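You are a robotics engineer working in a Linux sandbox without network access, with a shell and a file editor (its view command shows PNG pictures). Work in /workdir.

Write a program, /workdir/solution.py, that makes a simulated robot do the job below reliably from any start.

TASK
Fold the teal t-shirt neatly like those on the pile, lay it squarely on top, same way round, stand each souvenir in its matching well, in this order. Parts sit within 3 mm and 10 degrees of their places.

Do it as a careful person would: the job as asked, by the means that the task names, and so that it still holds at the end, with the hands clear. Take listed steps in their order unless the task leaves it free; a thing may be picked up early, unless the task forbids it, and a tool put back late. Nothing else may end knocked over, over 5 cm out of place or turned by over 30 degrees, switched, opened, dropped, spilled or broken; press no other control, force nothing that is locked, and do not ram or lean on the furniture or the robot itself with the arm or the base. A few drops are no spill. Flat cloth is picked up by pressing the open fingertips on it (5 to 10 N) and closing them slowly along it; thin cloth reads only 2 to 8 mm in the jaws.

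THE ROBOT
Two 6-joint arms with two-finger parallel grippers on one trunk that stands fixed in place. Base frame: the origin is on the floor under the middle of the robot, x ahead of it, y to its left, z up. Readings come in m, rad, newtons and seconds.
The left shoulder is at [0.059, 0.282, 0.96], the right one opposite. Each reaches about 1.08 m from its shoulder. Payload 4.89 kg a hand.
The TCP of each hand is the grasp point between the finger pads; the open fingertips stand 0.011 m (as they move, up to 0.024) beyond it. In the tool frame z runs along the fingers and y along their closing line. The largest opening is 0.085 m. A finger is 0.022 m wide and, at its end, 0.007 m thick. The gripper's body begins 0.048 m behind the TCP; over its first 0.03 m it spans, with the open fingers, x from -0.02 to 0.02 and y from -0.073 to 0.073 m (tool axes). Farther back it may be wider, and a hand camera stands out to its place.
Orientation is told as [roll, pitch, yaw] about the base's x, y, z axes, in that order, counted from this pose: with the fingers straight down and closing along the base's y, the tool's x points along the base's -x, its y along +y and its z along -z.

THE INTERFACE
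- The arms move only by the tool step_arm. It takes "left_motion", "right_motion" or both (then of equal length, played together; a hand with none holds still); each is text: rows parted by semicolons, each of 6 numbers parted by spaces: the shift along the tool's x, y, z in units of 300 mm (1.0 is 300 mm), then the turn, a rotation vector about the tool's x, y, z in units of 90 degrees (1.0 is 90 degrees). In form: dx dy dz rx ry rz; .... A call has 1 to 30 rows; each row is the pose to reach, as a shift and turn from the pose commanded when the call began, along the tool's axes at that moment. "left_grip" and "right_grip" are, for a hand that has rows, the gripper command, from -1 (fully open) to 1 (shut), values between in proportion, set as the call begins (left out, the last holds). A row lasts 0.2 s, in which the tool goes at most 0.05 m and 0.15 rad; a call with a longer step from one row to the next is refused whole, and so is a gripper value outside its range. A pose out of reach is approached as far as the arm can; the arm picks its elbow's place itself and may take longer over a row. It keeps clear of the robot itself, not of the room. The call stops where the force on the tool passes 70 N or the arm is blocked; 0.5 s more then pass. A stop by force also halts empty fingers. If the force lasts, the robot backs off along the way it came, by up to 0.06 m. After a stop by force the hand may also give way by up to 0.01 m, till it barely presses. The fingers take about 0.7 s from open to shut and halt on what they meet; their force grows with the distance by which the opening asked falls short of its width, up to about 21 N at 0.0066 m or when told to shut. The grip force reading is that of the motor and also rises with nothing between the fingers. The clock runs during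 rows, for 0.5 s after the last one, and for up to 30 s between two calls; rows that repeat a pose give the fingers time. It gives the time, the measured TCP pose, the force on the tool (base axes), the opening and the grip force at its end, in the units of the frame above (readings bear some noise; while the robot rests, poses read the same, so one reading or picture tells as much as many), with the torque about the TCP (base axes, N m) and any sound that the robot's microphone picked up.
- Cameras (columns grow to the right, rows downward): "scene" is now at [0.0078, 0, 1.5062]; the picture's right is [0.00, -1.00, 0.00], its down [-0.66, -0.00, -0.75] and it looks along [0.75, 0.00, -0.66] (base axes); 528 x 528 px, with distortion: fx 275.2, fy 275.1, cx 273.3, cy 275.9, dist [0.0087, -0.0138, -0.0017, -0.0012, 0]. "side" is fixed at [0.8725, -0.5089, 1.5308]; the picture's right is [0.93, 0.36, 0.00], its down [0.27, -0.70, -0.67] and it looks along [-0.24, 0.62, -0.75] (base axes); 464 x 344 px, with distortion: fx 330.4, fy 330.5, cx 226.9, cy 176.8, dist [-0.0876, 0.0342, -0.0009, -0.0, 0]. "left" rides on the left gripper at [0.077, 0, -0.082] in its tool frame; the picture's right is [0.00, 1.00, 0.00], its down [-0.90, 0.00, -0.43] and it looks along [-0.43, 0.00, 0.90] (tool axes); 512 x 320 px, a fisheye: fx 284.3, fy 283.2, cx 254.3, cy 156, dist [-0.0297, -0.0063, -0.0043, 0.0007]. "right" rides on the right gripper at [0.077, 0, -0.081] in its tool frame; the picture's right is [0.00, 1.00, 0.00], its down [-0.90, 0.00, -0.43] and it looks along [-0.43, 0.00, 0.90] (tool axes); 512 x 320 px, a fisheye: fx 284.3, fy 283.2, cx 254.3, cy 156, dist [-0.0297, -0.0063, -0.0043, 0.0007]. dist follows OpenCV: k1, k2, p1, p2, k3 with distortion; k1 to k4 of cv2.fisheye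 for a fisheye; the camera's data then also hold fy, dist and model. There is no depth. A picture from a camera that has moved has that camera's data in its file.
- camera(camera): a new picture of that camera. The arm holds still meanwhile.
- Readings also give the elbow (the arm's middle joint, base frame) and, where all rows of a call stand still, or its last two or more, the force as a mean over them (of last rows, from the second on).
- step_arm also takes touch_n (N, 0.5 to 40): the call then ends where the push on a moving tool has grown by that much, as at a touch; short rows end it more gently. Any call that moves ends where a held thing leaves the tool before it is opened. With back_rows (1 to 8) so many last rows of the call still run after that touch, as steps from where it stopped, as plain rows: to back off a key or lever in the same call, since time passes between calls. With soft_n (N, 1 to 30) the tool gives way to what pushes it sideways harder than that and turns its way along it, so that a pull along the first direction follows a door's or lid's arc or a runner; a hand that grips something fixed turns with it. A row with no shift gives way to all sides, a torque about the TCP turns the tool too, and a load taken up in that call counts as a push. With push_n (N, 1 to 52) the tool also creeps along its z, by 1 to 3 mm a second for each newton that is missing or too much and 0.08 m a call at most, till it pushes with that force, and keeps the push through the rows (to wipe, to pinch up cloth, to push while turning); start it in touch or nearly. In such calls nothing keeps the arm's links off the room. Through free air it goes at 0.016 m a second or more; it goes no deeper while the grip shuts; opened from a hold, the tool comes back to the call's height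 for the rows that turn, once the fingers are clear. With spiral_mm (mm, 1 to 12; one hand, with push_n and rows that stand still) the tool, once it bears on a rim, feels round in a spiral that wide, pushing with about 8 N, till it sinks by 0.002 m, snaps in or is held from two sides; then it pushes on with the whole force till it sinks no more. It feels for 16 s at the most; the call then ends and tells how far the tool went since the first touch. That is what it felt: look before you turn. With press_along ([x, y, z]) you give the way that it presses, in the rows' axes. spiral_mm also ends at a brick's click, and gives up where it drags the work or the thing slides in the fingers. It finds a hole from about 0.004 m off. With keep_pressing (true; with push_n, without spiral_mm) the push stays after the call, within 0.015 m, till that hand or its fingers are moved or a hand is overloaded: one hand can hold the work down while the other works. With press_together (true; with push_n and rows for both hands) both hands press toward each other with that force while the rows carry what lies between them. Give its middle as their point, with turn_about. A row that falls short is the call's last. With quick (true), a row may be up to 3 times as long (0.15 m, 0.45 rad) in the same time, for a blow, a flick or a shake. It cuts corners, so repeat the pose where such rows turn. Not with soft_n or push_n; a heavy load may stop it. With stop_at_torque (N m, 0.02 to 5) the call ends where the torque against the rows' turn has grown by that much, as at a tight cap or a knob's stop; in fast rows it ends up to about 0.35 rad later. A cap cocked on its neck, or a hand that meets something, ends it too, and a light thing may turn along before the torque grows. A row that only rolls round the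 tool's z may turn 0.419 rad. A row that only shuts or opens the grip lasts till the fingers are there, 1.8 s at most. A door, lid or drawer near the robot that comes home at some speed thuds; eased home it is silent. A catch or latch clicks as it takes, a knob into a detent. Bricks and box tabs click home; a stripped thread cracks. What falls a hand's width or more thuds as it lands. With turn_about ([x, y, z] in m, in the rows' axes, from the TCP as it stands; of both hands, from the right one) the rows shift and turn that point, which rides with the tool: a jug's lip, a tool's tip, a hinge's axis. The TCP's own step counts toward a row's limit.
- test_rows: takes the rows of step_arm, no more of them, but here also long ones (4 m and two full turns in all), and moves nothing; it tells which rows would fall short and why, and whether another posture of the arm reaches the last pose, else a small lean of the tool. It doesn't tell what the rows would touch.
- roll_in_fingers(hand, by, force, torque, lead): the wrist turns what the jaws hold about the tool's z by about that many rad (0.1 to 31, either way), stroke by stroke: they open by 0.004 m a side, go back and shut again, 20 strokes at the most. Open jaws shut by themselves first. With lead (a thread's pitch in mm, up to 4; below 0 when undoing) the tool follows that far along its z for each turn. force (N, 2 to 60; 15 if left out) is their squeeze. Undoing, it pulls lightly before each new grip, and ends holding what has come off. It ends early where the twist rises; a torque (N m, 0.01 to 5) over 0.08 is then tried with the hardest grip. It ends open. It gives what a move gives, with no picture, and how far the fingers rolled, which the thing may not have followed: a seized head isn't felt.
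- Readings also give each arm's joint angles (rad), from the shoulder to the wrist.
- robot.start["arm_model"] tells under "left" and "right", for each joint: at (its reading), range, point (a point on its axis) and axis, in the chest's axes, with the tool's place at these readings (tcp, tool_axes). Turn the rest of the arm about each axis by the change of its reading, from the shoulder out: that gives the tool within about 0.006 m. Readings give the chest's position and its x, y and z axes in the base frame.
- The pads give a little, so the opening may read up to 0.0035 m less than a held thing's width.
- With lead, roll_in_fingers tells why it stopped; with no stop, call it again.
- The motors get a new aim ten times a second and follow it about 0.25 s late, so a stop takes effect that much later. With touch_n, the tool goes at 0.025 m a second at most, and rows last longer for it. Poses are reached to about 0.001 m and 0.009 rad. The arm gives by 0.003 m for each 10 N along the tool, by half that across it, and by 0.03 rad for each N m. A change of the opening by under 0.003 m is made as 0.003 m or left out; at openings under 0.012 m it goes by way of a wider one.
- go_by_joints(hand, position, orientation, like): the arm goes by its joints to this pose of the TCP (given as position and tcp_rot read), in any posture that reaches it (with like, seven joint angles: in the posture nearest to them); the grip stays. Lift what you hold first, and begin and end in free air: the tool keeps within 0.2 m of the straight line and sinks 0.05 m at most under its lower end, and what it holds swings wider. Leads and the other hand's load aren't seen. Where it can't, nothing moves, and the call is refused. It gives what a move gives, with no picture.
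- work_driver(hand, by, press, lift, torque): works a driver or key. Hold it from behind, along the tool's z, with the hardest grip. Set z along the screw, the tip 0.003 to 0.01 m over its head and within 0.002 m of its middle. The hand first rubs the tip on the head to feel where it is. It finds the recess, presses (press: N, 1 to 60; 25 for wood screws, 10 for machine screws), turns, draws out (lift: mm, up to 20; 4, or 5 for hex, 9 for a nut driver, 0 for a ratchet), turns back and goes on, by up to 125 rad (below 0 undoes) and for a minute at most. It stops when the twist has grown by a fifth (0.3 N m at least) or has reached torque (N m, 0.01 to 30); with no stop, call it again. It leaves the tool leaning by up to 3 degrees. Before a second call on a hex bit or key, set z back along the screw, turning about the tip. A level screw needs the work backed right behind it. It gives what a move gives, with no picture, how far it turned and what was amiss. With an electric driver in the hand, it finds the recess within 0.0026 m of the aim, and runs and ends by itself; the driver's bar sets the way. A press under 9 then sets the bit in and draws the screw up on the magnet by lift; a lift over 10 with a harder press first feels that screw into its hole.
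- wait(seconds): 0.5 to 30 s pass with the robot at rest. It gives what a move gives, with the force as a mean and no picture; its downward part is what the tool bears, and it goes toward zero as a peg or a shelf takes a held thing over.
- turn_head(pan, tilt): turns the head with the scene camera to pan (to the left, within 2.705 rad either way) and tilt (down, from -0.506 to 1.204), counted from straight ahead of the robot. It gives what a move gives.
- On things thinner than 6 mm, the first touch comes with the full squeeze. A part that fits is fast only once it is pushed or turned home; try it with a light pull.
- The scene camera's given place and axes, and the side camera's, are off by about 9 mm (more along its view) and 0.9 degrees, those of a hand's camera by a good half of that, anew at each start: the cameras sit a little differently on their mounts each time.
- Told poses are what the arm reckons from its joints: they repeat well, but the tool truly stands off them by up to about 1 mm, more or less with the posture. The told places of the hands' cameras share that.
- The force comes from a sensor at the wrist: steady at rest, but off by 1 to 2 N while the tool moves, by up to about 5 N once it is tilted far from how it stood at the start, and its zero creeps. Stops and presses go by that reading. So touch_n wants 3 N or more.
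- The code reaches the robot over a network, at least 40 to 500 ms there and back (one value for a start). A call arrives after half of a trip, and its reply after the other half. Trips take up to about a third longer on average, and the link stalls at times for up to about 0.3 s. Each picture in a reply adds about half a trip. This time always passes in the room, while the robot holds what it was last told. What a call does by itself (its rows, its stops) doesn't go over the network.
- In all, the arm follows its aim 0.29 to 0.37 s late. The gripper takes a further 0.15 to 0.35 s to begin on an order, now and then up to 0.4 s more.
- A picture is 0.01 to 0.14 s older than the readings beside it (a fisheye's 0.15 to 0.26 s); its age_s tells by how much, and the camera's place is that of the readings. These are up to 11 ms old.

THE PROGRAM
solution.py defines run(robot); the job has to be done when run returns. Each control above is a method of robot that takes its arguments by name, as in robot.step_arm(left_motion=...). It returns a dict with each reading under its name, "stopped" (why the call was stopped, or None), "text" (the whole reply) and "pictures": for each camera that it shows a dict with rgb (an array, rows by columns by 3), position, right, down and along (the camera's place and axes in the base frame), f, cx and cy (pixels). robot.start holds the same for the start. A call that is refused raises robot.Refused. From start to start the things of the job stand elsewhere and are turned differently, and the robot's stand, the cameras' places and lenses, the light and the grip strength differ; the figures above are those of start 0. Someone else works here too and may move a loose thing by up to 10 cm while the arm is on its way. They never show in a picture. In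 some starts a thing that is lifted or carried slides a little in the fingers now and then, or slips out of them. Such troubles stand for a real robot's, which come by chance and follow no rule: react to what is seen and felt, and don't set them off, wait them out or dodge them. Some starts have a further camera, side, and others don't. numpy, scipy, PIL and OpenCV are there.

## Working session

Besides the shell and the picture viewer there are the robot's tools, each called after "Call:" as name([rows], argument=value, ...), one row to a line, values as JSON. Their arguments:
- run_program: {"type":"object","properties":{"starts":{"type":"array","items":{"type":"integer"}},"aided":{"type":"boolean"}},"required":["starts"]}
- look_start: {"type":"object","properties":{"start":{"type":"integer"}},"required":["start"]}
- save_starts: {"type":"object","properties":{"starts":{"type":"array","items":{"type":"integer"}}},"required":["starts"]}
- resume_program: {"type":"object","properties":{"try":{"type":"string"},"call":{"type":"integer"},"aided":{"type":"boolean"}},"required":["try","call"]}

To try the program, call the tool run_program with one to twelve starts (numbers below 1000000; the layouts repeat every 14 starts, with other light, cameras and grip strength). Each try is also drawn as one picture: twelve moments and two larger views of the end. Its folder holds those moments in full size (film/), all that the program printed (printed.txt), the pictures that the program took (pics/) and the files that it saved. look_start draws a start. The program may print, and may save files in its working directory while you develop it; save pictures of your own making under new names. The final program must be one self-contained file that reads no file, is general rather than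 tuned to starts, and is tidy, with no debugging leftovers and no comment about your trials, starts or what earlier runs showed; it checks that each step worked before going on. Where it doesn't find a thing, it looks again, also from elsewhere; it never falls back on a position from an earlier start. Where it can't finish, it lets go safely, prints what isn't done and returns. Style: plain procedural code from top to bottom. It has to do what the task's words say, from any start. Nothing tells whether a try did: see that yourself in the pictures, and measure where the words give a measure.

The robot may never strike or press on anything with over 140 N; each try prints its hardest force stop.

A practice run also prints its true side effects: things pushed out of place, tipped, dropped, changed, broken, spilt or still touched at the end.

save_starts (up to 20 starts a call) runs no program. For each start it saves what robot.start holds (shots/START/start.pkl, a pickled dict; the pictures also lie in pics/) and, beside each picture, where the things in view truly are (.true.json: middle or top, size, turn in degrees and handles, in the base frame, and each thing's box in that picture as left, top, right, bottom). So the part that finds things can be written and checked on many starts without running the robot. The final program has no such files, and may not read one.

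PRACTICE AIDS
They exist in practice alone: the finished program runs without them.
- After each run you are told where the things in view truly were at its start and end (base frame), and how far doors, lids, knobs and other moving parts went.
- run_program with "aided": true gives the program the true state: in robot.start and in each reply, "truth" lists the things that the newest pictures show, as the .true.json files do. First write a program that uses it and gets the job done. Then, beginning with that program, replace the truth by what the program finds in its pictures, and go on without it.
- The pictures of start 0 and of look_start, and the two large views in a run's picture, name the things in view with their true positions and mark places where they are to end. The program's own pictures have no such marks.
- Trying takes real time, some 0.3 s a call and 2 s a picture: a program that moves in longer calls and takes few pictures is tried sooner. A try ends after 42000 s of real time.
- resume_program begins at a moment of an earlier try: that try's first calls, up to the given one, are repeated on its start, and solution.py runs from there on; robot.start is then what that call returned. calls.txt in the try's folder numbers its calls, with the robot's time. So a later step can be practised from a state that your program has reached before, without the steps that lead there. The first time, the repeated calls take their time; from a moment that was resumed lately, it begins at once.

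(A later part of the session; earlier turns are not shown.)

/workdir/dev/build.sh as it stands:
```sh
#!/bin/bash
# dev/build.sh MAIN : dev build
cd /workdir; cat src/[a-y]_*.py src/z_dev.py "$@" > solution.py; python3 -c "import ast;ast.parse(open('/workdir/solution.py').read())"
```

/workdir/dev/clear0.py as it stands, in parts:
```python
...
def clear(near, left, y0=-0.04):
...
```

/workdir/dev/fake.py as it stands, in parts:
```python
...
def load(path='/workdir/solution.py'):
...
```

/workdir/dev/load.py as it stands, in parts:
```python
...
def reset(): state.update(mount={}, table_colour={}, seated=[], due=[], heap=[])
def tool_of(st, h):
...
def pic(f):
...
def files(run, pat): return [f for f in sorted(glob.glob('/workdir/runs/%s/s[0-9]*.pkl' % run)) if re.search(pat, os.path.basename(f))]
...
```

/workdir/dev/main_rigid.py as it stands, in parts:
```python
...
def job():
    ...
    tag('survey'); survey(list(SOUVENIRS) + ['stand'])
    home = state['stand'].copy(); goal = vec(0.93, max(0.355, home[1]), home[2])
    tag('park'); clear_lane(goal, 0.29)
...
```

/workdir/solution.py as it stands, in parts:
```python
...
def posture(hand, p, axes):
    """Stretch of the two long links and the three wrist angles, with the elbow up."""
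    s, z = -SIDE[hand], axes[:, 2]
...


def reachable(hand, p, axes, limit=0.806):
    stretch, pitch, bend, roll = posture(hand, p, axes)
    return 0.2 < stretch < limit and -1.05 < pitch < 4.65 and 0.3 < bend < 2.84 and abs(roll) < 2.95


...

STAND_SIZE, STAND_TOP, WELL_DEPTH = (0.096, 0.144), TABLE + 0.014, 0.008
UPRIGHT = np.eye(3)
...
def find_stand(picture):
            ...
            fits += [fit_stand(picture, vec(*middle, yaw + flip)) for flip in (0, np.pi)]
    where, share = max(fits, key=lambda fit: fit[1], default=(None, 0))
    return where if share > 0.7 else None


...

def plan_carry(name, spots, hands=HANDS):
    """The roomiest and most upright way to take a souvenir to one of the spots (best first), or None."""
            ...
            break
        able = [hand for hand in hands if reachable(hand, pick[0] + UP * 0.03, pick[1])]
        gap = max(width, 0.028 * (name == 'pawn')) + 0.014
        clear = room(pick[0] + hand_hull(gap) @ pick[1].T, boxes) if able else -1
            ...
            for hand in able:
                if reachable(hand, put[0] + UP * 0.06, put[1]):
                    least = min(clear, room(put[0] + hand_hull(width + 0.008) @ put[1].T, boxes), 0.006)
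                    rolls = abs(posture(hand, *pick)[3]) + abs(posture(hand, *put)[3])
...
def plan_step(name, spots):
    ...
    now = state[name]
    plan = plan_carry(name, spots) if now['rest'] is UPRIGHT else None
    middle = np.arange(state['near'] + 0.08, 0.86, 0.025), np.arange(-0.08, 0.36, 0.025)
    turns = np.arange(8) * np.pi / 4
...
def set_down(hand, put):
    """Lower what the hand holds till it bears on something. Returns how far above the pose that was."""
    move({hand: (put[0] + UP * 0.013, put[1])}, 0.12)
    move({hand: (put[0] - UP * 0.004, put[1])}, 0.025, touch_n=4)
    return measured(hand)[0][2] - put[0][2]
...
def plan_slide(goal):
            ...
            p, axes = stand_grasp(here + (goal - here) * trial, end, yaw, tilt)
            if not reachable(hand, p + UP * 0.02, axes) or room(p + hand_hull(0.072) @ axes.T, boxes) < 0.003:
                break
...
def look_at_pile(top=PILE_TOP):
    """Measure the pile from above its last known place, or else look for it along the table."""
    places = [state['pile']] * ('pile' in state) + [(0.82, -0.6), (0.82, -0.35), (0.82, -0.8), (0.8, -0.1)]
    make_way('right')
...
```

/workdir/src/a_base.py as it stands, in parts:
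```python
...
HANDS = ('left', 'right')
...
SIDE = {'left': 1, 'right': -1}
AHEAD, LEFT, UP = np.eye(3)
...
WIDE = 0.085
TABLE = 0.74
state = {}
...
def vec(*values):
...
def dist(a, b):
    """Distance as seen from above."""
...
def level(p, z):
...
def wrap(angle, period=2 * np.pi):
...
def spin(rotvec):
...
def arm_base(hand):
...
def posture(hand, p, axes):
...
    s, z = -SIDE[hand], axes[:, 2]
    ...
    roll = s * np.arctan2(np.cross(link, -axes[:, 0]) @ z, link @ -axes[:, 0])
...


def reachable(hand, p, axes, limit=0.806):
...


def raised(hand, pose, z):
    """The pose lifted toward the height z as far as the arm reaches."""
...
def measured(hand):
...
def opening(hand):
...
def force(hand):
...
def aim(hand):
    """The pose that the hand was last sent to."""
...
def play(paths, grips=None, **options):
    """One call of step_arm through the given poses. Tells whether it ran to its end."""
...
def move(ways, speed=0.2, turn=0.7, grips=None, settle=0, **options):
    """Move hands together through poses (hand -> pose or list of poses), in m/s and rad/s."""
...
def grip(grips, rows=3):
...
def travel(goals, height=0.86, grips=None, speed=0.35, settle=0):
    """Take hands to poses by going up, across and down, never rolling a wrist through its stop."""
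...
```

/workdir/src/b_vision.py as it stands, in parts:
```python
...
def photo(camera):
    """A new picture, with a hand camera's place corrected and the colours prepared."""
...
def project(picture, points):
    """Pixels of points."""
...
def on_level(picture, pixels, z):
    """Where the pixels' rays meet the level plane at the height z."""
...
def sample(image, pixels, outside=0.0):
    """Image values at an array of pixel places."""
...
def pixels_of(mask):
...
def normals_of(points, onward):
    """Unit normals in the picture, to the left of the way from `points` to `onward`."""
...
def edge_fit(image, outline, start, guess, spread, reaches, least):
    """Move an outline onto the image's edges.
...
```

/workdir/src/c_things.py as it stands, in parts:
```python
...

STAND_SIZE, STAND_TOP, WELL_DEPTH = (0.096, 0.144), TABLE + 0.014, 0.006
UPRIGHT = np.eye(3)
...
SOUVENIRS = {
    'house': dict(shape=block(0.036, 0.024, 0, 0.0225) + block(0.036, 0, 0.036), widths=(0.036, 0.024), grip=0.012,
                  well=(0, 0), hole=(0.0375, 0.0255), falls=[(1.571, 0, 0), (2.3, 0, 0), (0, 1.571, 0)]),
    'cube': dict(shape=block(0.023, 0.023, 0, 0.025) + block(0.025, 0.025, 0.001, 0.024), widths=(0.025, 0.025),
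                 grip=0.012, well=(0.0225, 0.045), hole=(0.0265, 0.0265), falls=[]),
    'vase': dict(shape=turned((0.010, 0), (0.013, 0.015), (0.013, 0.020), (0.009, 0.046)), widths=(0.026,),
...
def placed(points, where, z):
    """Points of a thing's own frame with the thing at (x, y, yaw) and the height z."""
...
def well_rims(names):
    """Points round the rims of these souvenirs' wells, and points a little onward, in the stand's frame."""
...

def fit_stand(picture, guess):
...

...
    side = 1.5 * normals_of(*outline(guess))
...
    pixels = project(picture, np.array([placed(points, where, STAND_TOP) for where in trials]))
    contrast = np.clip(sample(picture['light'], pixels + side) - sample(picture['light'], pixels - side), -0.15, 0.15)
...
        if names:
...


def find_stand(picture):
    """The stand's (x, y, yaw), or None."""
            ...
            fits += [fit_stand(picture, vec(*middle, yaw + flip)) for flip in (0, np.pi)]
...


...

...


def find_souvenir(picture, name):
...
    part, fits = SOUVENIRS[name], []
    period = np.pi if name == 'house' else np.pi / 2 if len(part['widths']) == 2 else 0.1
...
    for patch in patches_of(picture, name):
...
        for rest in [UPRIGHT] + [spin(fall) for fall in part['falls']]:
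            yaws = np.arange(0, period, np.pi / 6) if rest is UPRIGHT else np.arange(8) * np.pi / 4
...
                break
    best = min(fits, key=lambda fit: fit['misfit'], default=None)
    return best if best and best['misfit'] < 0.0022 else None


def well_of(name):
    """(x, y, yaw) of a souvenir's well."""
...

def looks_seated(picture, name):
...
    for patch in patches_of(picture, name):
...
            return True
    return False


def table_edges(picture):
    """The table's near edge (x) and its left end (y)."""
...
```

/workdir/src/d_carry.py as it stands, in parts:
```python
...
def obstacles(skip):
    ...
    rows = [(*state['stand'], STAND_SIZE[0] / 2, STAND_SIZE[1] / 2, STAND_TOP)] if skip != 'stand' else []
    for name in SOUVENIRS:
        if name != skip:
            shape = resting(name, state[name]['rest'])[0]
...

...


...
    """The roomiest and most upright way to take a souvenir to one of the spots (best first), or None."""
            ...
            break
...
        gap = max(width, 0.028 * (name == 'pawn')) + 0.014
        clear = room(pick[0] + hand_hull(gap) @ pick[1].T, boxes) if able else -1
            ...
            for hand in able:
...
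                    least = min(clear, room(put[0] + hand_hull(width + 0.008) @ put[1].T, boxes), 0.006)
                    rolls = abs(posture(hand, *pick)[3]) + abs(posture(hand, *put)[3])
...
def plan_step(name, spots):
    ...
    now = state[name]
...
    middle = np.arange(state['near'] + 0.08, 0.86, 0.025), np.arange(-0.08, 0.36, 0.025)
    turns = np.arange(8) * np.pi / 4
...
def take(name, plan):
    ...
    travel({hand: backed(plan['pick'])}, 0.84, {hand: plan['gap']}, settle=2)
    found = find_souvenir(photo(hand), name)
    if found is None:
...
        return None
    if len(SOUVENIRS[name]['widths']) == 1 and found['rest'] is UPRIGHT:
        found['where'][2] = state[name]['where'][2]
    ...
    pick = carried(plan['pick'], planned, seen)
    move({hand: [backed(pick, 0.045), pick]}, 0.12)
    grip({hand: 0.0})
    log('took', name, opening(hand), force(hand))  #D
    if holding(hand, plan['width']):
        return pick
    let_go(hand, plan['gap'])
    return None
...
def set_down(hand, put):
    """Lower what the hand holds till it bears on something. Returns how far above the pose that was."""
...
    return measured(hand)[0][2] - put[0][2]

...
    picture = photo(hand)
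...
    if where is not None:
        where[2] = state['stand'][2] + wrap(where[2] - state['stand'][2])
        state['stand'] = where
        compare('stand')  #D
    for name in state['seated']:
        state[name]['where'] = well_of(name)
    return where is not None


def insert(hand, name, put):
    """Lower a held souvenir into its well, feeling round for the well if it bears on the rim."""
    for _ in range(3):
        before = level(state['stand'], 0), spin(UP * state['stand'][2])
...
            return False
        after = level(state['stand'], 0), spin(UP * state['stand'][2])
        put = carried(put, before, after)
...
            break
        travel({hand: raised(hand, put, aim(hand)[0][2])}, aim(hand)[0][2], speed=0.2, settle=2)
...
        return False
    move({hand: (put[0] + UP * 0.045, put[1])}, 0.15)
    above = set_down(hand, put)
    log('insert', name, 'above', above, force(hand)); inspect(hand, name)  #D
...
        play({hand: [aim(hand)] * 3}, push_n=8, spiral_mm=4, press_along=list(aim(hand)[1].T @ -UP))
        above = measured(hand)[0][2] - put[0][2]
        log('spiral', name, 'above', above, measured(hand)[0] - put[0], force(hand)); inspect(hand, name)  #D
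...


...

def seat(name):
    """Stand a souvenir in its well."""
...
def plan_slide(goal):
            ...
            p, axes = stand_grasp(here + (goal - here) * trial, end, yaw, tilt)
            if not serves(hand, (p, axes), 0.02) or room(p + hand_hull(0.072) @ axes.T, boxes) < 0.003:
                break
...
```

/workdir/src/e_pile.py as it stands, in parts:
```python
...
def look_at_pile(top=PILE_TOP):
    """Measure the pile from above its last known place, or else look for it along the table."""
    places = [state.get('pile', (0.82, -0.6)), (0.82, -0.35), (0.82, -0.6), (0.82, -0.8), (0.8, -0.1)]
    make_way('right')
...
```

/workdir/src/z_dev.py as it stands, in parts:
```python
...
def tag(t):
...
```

```bash
cd /workdir; python3 - <<'EOF'
s=open('src/a_base.py').read()
s=s.replace('''    """Stretch of the two long links and the three wrist angles, with the elbow up."""''','''    """Stretch of the two long links, the three wrist angles and the height of the forearm's end, with the elbow up."""''')
s=s.replace("    return stretch, pitch, np.arccos(np.clip(s * z @ v, -1, 1)), roll\n","    return stretch, pitch, np.arccos(np.clip(s * z @ v, -1, 1)), roll, y + arm_base(hand)[2]\n")
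s=s.replace('''    stretch, pitch, bend, roll = posture(hand, p, axes)
    return 0.2 < stretch < limit and -1.05 < pitch < 4.65 and 0.3 < bend < 2.84 and abs(roll) < 2.95
''','''    stretch, pitch, bend, roll, forearm = posture(hand, p, axes)
    joints_allow = -1.05 < pitch < 4.65 and 0.3 < bend < 2.84 and abs(roll) < 2.95
    return 0.2 < stretch < limit and joints_allow and forearm > TABLE + 0.11
''')
open('src/a_base.py','w').write(s)

s=open('src/c_things.py').read()
s=s.replace("TABLE + 0.014, 0.008","TABLE + 0.014, 0.006")
a=s.index("def fit_stand"); b=s.index("def find_stand")
s=s[:a]+'''def fit_stand(picture, guess):
    """The stand's (x, y, yaw) near a guess, by the rims of its empty wells, and the names of the wells that fit."""
    def rims(names):
        points = well_rims(names)
        return lambda where: [project(picture, placed(p, where, STAND_TOP)) for p in points]

    names = [name for name in SOUVENIRS if name not in state['seated']]
    outline, points = rims(names), well_rims(names)[0]
    side = 1.5 * normals_of(*outline(guess))
    turns = (-0.08, -0.04, 0, 0.04, 0.08) if len(names) > 2 else (0,)
    trials = guess + np.array(list(product(np.arange(-7, 8) * 0.0016, np.arange(-7, 8) * 0.0016, turns)))
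    pixels = project(picture, np.array([placed(points, where, STAND_TOP) for where in trials]))
    contrast = np.clip(sample(picture['light'], pixels + side) - sample(picture['light'], pixels - side), -0.15, 0.15)
    where = trials[contrast.sum(axis=1).argmax()]
    for least in (0.6, 0.75):
        if names:
            where, on_edge = edge_fit(picture['light'], rims(names), where, vec(*where[:2], where[2] if names[1:] else guess[2]),
                                      vec(0.005, 0.005, 0.01), (3, 2, 1.5), 0.04)
            names = [name for name, share in zip(names, on_edge.reshape(-1, 16).mean(axis=1)) if share >= least]
    return where, names


'''+s[b:]
s=s.replace('''    where, share = max(fits, key=lambda fit: fit[1], default=(None, 0))
    return where if share > 0.7 else None
''','''    where, wells = max(fits, key=lambda fit: len(fit[1]), default=(None, []))
    return where if len(wells) >= max(4 - len(state['seated']), 1) else None
''')
a=s.index("def find_souvenir"); b=s.index("def well_of")
s=s[:a]+'''def floor_under(picture, patch):
    """The height of what a thing in the picture stands on: the stand or the table."""
    if 'stand' not in state:
        return TABLE
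    spot = on_level(picture, pixels_of(patch).mean(axis=0), STAND_TOP + 0.015)[0]
    inside = np.abs((spot - level(state['stand'], 0)) @ spin(UP * state['stand'][2]))[:2] < np.array(STAND_SIZE) / 2
    return STAND_TOP if inside.all() else TABLE


def find_souvenir(picture, name):
    """A souvenir, upright or toppled: dict of where (x, y, yaw), rest, floor and misfit; or None."""
    part, fits = SOUVENIRS[name], []
    period = np.pi if name == 'house' else np.pi / 2 if len(part['widths']) == 2 else 0.1
    was_upright = name not in state or state[name]['rest'] is UPRIGHT
    for patch in patches_of(picture, name):
        floor = floor_under(picture, patch)
        for rest in [UPRIGHT] + [spin(fall) for fall in part['falls']]:
            yaws = np.arange(0, period, np.pi / 6) if rest is UPRIGHT else np.arange(8) * np.pi / 4
            misfit, where = fit_silhouette(picture, patch, resting(name, rest)[0], floor, yaws)
            misfit += 0.0003 * ((rest is UPRIGHT) != was_upright)
            fits.append(dict(where=vec(*where), rest=rest, floor=floor, misfit=misfit))
            if misfit < 0.0005 and was_upright:
                break
    best = min(fits, key=lambda fit: fit['misfit'], default=None)
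    return best if best and best['misfit'] < 0.0022 else None


'''+s[b:]
a=s.index("def looks_seated"); b=s.index("def table_edges")
s=s[:a]+'''def looks_seated(picture, name):
    """Whether the picture shows the souvenir where it would be, standing in its well."""
    shape = placed(SOUVENIRS[name]['shape'], well_of(name), STAND_TOP - WELL_DEPTH + 0.0014)
    hull = cv2.convexHull(np.round(project(picture, shape)).astype(np.int32))
    expected = cv2.fillConvexPoly(np.zeros(picture['red'].shape, np.uint8), hull, 1)
    beyond = cv2.distanceTransform(1 - expected, cv2.DIST_L2, 3) * np.linalg.norm(shape[0] - picture['position']) / picture['f']
    for patch in patches_of(picture, name):
        log('seated?', name, np.percentile(beyond[patch], 98), patch.sum() / max(expected.sum(), 1))  #D
        if np.percentile(beyond[patch], 98) < 0.003 and patch.sum() > 0.4 * expected.sum():
            return True
    return False


'''+s[b:]
open('src/c_things.py','w').write(s)

s=open('src/d_carry.py').read()
a=s.index("def look_at_stand"); b=s.index("def seat(name)")
s=s[:a]+'''def look_at_stand(hand, well=None):
    """Measure the stand anew from where the hand is. Tells whether it was seen, with the named well."""
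    picture = photo(hand)
    where, wells = fit_stand(picture, state['stand'])
    log('stand wells', wells)  #D
    if not (well in wells if well else len(wells) >= max(3 - len(state['seated']), 1)):
        where = find_stand(picture)
    if where is not None:
        where[2] = state['stand'][2] + wrap(where[2] - state['stand'][2])
        state['stand'] = where
        compare('stand')  #D
    for name in state['seated']:
        state[name]['where'] = well_of(name)
    return where is not None


def insert(hand, name, put):
    """Lower a held souvenir into its well, feeling round for the well if it bears on the rim."""
    for _ in range(3):
        before = level(state['stand'], 0), spin(UP * state['stand'][2])
        if not look_at_stand(hand, name):
            return False
        after = level(state['stand'], 0), spin(UP * state['stand'][2])
        put = carried(put, before, after)
        if dist(before[0], after[0]) < 0.01 or not reachable(hand, *put):
            break
        travel({hand: raised(hand, put, aim(hand)[0][2])}, aim(hand)[0][2], speed=0.2, settle=2)
    if not reachable(hand, *put):
        return False
    move({hand: (put[0] + UP * 0.045, put[1])}, 0.15)
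    above = set_down(hand, put)
    log('insert', name, 'above', above, force(hand)); inspect(hand, name)  #D
    if above > 0.003:
        play({hand: [aim(hand)] * 3}, push_n=8, spiral_mm=4, press_along=list(aim(hand)[1].T @ -UP))
        above = measured(hand)[0][2] - put[0][2]
        log('spiral', name, 'above', above, measured(hand)[0] - put[0], force(hand)); inspect(hand, name)  #D
    return above < 0.003


def relocate(name, hand):
    """Find a souvenir again: from where the hand is, from above its last place, or else from all over the table."""
    found = find_souvenir(photo(hand), name)
    if found is None:
        travel({hand: looking_at(hand, level(aim(hand)[0], TABLE), 0.24)}, 0.86, {hand: WIDE}, settle=2)
        found = find_souvenir(photo(hand), name)
    if found is None:
        survey([name])
    else:
        state[name] = found
        compare(name)  #D


def carry(name, spots):
    """One step of a souvenir toward the spots: look, grasp, carry, set down, let go and look again."""
    plan = plan_step(name, spots)
    hand, spot = plan['hand'], plan['spot']
    log('plan', name, hand, plan['score'], 'tilt', [round(np.degrees(np.arccos(min(1, -plan[k][1][2, 2])))) for k in ('pick', 'put')], spot['where'], 'well' in spot)  #D
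    pick = take(name, plan)
    if pick is None:
        return
    put = carried(pick, frame_of(name, state[name]), frame_of(name, spot))
    held = bring(hand, name, put, 0.065 * ('well' in spot))
    inserted = held and 'well' in spot and insert(hand, name, put)
    if held and 'well' in spot and not inserted:
        move({hand: raised(hand, aim(hand), aim(hand)[0][2] + 0.03)}, 0.1)
        held, spot, put = bring(hand, name, pick), state[name], pick
    if not held:
        travel({hand: looking_at(hand, level(aim(hand)[0], TABLE), 0.24)}, 0.86, {hand: WIDE}, settle=2)
    else:
        if not inserted:
            set_down(hand, put)
        let_go(hand, plan['width'] + 0.009)
        state[name] = dict(spot, where=well_of(name)) if inserted else dict(spot)
    if inserted and not looks_seated(photo(hand), name):
        travel({hand: looking_at(hand, level(well_of(name), STAND_TOP), 0.2)}, 0.86, {hand: WIDE}, settle=2)
        look_at_stand(hand)
        inserted = looks_seated(photo(hand), name)
    if inserted:
        state['seated'].append(name)
    else:
        relocate(name, hand)


'''+s[b:]
s=s.replace('''    plan = plan_carry(name, spots) if now['rest'] is UPRIGHT else None
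''','''    plan = plan_carry(name, spots) if now['rest'] is UPRIGHT and now['floor'] == TABLE else None
''')
s=s.replace('''        able = [hand for hand in hands if reachable(hand, pick[0] + UP * 0.03, pick[1])]
''','''        able = [hand for hand in HANDS if serves(hand, pick, 0.03)]
''').replace("                if reachable(hand, put[0] + UP * 0.06, put[1]):\n","                if serves(hand, put, 0.06):\n").replace("def plan_carry(name, spots, hands=HANDS):",'''def serves(hand, pose, rise):
    """Whether a hand reaches a pose and so far above it, clear of the other arm at rest."""
    return SIDE[hand] * pose[0][1] > -0.2 and reachable(hand, *pose) and reachable(hand, pose[0] + UP * rise, pose[1])


def plan_carry(name, spots):''')
s=s.replace('''    move({hand: (put[0] + UP * 0.013, put[1])}, 0.12)
    move({hand: (put[0] - UP * 0.004, put[1])}, 0.025, touch_n=4)''','''    move({hand: (put[0] + UP * 0.012, put[1])}, 0.12)
    move({hand: (put[0] - UP * 0.005, put[1])}, 0.025, touch_n=4)''')
s=s.replace('''    found = find_souvenir(photo(hand), name)
    if found is None:
        survey([name])
        return None
    if len(SOUVENIRS''','''    found = find_souvenir(photo(hand), name)
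    if found is None:
        relocate(name, hand)
        return None
    if len(SOUVENIRS''')
s=s.replace("            if not reachable(hand, p + UP * 0.02, axes) or room(","            if not serves(hand, (p, axes), 0.02) or room(")
open('src/d_carry.py','w').write(s)
s=open('src/e_pile.py').read()
s=s.replace("[state['pile']] * ('pile' in state) + [(0.82, -0.6), (0.82, -0.35)","[state.get('pile', (0.82, -0.6)), (0.82, -0.35), (0.82, -0.6)")
open('src/e_pile.py','w').write(s)
EOF
cat > dev/t22.py <<'EOF'
exec(open('/workdir/dev/load.py').read())
L = []
def log(*a): L.append(a)
res = []; fs_ok = []
for s in range(12):
    reset()
    for f in files('011_start%d' % s, 'seat-'):
        raw = pickle.load(open(f, 'rb')); state['mount'] = raw['mount']; name = re.search(r'seat-(\w+?)_', f).group(1)
        T = {t['name'].split()[-1]: t for t in raw['truth']}
        if 'stand' not in T or name not in T: continue
        S = vec(*T['stand']['centre'][:2], np.radians(T['stand']['yaw'])); state['stand'] = S
        cam = f[:-4].split('_')[-1]; tool = tool_of(raw['state'], cam); gap = raw['state'][cam + '_grip_width']; w = well_of(name)
        if dist(tool[0], w) > 0.06 or tool[0][2] < 0.81: continue
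        state['seated'] = [n for n in SOUVENIRS if n != name and n in T and dist(T[n]['centre'], well_of(n)) < 0.004]
        p = pic(f); c = np.array(T[name]['centre'])
        if c[2] > 0.8:
            where, wells = fit_stand(p, S + [0.002, -0.001, 0.01]); state['stand'] = where
            fs_ok.append((name in wells, *((well_of(name) - w)[:2] * 1000)))
            if name not in wells: print('well not fit', f[14:], wells)
        else:
            L.clear(); r = looks_seated(p, name); res.append((name, round(dist(c, w) * 1000, 1), c[2], r, [np.round(l[2:], 4).tolist() for l in L][:2]))
a = np.array(fs_ok); print(len(a), a[:, 0].mean(), a[:, 1:].std(0), np.abs(a[:, 1:]).max(0))
for r in sorted(res):
    if not r[3] or r[1] > 2.2: print(r)
print(len(res), max(r[4][0][0] for r in res if r[1] < 2.2 and r[0] != 'pawn'), min(r[4][0][1] for r in res if r[1] < 2.2 and r[0] != 'pawn'))
EOF
python3 dev/t22.py | sed 's/np.float64//g'; grep -B6 -A8 "stand held 0.0 " runs/011_start0/log.txt | cut -c1-160
```

```text
well not fit 011_start0/s039_seat-house_left.pkl ['vase', 'tower']
well not fit 011_start4/s021_seat-house_left.pkl ['cube', 'vase', 'pawn', 'tower']
well not fit 011_start7/s044_seat-cube_left.pkl ['pawn']
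well not fit 011_start7/s050_seat-cube_left.pkl ['pawn']
160 0.975 [0.8348 1.4755] [2.0172 3.6048]
('cube', 2.6, (0.76), True, [[0.0015, 0.9425]])
('tower', 7.3, (0.781), False, [[0.0036, 1.0422]])
('tower', 7.3, (0.781), False, [[0.0073, 1.0521]])
('tower', 9.6, (0.781), False, [[0.006, 1.0731]])
('tower', 9.6, (0.781), False, [[0.0106, 1.0346]])
('tower', 9.9, (0.781), False, [[0.007, 1.0843]])
('tower', 9.9, (0.781), False, [[0.0112, 1.0315]])
('tower', 10.9, (0.781), False, [[0.0073, 1.0743]])
('tower', 10.9, (0.781), False, [[0.0117, 1.042]])
('tower', 48.4, (0.753), False, [[0.0106, 0.5295]])
('vase', 1.7, (0.771), False, [[0.003, 0.9819]])
60 0.003 0.7128
[86.9|244]    !! False stopped in row 4 (left hand): the force on the tool changed by as much as was asked; the c []
[90.9|254]   see pawn [0.6149, 0.4554, 0.0036] err [-0.1, -1.6] 0.2 tilt 0 misfit 0.24 
[90.9|254] == slide
[90.9|254] slide left (-1, 3.141592653589793, 0) 1.0
[95.3|266] stand share 0.95
[95.3|266]   see stand [0.8945, 0.1351, 3.437] err [-1.5, -0.9] -0.1 tilt 0
[102.4|281] stand held 0.0 [-0.1, 0.3, -0.3]
[107.0|294] stand share 0.1
[107.0|294]   see stand [0.9306, 0.2121, 3.432] err [-2.4, -0.9] -0.4 tilt 0
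[107.0|294] slide left (-1, 3.141592653589793, 0) 1.0
[110.3|302] stand share 0.95
[110.3|302]   see stand [0.9316, 0.2129, 3.4369] err [-1.4, -0.1] -0.1 tilt 0
[116.8|316] stand held 0.0592 [0.1, 0.1, -0.1]
[122.9|341] stand share 0.95
[122.9|341]   see stand [0.9298, 0.355, 3.4358] err [-1.2, -1.0] -0.1 tilt 0
```

```bash
cd /workdir; python3 - <<'EOF'
s=open('src/c_things.py').read()
s=s.replace("np.percentile(beyond[patch], 98) < 0.003 and","np.percentile(beyond[patch], 98) < 0.0035 and")
open('src/c_things.py','w').write(s)
s=open('src/d_carry.py').read()
s=s.replace('''    move({hand: [backed(pick, 0.045), pick]}, 0.12)
    grip({hand: 0.0})
    log('took', name, opening(hand), force(hand))  #D
    if holding(hand, plan['width']):
        return pick
''','''    move({hand: backed(pick, 0.04)}, 0.12)
    if move({hand: pick}, 0.025, touch_n=8):
        grip({hand: 0.0})
        log('took', name, opening(hand), force(hand))  #D
        if holding(hand, plan['width']):
            return pick
''')
open('src/d_carry.py','w').write(s)
s=open('dev/main_rigid.py').read()
a=s.index("    home = state['stand'].copy()"); b=s.index("    for name in SOUVENIRS:\n        tag('seat")
s=s[:a]+'''    rng = np.random.default_rng(int(state['stand'][0] * 1e5))
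    for name in rng.choice(['tower', 'vase', 'pawn', 'house'], 2, replace=False):
        tag('topple-' + name)
        try:
            spots = free_spots(name, np.arange(state['near'] + 0.08, 0.85, 0.03), np.arange(0.0, 0.36, 0.03), (rng.uniform(0.65, 0.85), rng.uniform(0.1, 0.36)), UPRIGHT, [rng.uniform(-3, 3)])
            plan = plan_carry(name, spots); pick = plan and take(name, plan)
            if not pick: continue
            put = carried(pick, frame_of(name, state[name]), frame_of(name, plan['spot'])); hand = plan['hand']
            bring(hand, name, put)
            for a in rng.permutation([0.85, -0.85]):
                P = (put[0] + UP * 0.012, put[1] @ spin(LEFT * a))
                if reachable(hand, *P): break
            move({hand: P}, 0.15); let_go(hand, 0.06); relocate(name, hand)
        except Setback as e: log('topple failed', e)
'''+s[b:]
open('dev/main_rigid.py','w').write(s)
EOF
dev/build.sh dev/main_rigid.py; python3 - <<'EOF'
import os; os.chdir('/workdir')
exec(open('/workdir/dev/load.py').read())
state.update(near=0.56, left=0.55, stand=vec(0.9, 0.15, 0.3))
for n, p in zip(SOUVENIRS, ((0.62, 0.33), (0.62, 0.39), (0.68, 0.33), (0.68, 0.39), (0.62, 0.45))): state[n] = dict(where=vec(*p, 0.2), rest=UPRIGHT, floor=TABLE)
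for n in ('tower', 'vase', 'pawn', 'house'):
  for fall in SOUVENIRS[n]['falls']:
    out = []; t0 = time.time()
    for yaw in np.arange(0, 6.28, 0.785):
        keep_ = state[n]; state[n] = dict(where=vec(0.76, 0.25, yaw), rest=spin(fall), floor=TABLE); steps = []
        for k in range(3):
            try: pl = plan_step(n, [])
            except Setback: steps.append('X'); break
            steps.append('%d>%d' % tuple(round(np.degrees(np.arccos(min(1, -pl[q][1][2, 2])))) for q in ('pick', 'put'))); state[n] = pl['spot']
            if pl['spot']['rest'] is UPRIGHT: steps.append('up'); break
        out.append(','.join(steps)); state[n] = keep_
    print(n, fall, out, round(time.time() - t0, 1))
EOF
```

```text
tower (1.571, 0, 0) ['17>73,up', '17>73,up', '34>56,up', '17>73,up', '17>73,up', '17>73,up', '17>73,up', '17>73,up'] 0.5
vase (1.571, 0, 0) ['17>73,up', '17>73,up', '34>56,up', '17>73,up', '17>73,up', '17>73,up', '17>73,up', '17>73,up'] 0.5
pawn (1.68, 0, 0) ['26>70,up', '26>70,up', '0>0,26>70,up', '26>70,up', '26>70,up', '26>70,up', '26>70,up', '26>70,up'] 0.9
house (1.571, 0, 0) ['17>73,up', '17>73,up', '34>56,up', '17>73,up', '17>73,up', '17>73,up', '17>73,up', '17>73,up'] 0.5
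house (2.3, 0, 0) ['0>0,0>0,0>0', '0>0,0>0,0>0', '0>0,0>0,0>0', '0>0,0>0,0>0', '0>0,0>0,0>0', '0>0,0>0,0>0', '0>0,0>0,0>0', '0>0,0>0,0>0'] 6.1
house (0, 1.571, 0) ['34>56,up', '17>73,up', '17>73,up', '17>73,up', '17>73,up', '17>73,up', '17>73,up', '17>73,up'] 0.5
```

```bash
cd /workdir; python3 - <<'EOF'
s=open('src/c_things.py').read()
s=s.replace("falls=[(1.571, 0, 0), (2.3, 0, 0), (0, 1.571, 0)]","falls=[(1.571, 0, 0), (0, 1.571, 0)]")
open('src/c_things.py','w').write(s)
s=open('src/d_carry.py').read()
s=s.replace('''    """Whether a hand reaches a pose and so far above it, clear of the other arm at rest."""
    return SIDE[hand] * pose[0][1] > -0.2 and reachable(hand, *pose) and reachable(hand, pose[0] + UP * rise, pose[1])
''','''    """Whether a hand reaches a pose and so far above it, clear of the table and of the other arm at rest."""
    p, axes = pose
    return SIDE[hand] * p[1] > -0.2 and axes[2, 2] < -0.55 and reachable(hand, p, axes) and reachable(hand, p + UP * rise, axes)
''')
open('src/d_carry.py','w').write(s)
EOF
dev/build.sh dev/main_rigid.py; cat > dev/t23.py <<'EOF'
exec(open('/workdir/dev/load.py').read())
state.update(near=0.56, left=0.55, stand=vec(0.9, 0.15, 0.3))
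for n, p in zip(SOUVENIRS, ((0.62, 0.33), (0.62, 0.39), (0.68, 0.33), (0.68, 0.39), (0.62, 0.45))): state[n] = dict(where=vec(*p, 0.2), rest=UPRIGHT, floor=TABLE)
for n in ('tower', 'pawn', 'house'):
  for fall in SOUVENIRS[n]['falls']:
    out = []; t0 = time.time()
    for yaw in np.arange(0, 6.28, 0.785):
        keep_ = state[n]; state[n] = dict(where=vec(0.76, 0.25, yaw), rest=spin(fall), floor=TABLE); steps = []
        for k in range(3):
            try: pl = plan_step(n, [])
            except Setback: steps.append('X'); break
            steps.append('%d>%d' % tuple(round(np.degrees(np.arccos(min(1, -pl[q][1][2, 2])))) for q in ('pick', 'put')) + '(%.1f)' % pl['score']); state[n] = pl['spot']
            if pl['spot']['rest'] is UPRIGHT: steps.append('up'); break
        out.append(','.join(steps)); state[n] = keep_
    print(n, fall, out, round(time.time() - t0, 1))
EOF
python3 dev/t23.py
```

```text
tower (1.571, 0, 0) ['34>56(0.7),up', '34>56(0.6),up', '34>56(0.7),up', '34>56(0.6),up', '34>56(0.7),up', '34>56(0.7),up', '34>56(0.8),up', '34>56(0.7),up'] 0.2
pawn (1.68, 0, 0) ['41>55(0.6),up', '0>0(1.3),41>55(0.6),up', '0>0(1.3),41>55(0.6),up', '41>55(0.5),up', '41>55(0.6),up', '41>55(0.5),up', '41>55(0.6),up', '41>55(0.6),up'] 0.6
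house (1.571, 0, 0) ['34>56(0.7),up', '34>56(0.6),up', '34>56(-0.9),up', '34>56(0.6),up', '34>56(0.7),up', '34>56(0.7),up', '34>56(0.8),up', '34>56(0.7),up'] 0.2
house (0, 1.571, 0) ['34>56(-0.5),up', '34>56(0.6),up', '34>56(0.6),up', '34>56(0.7),up', '34>56(0.7),up', '34>56(0.7),up', '34>56(0.6),up', '34>56(0.6),up'] 0.3
```

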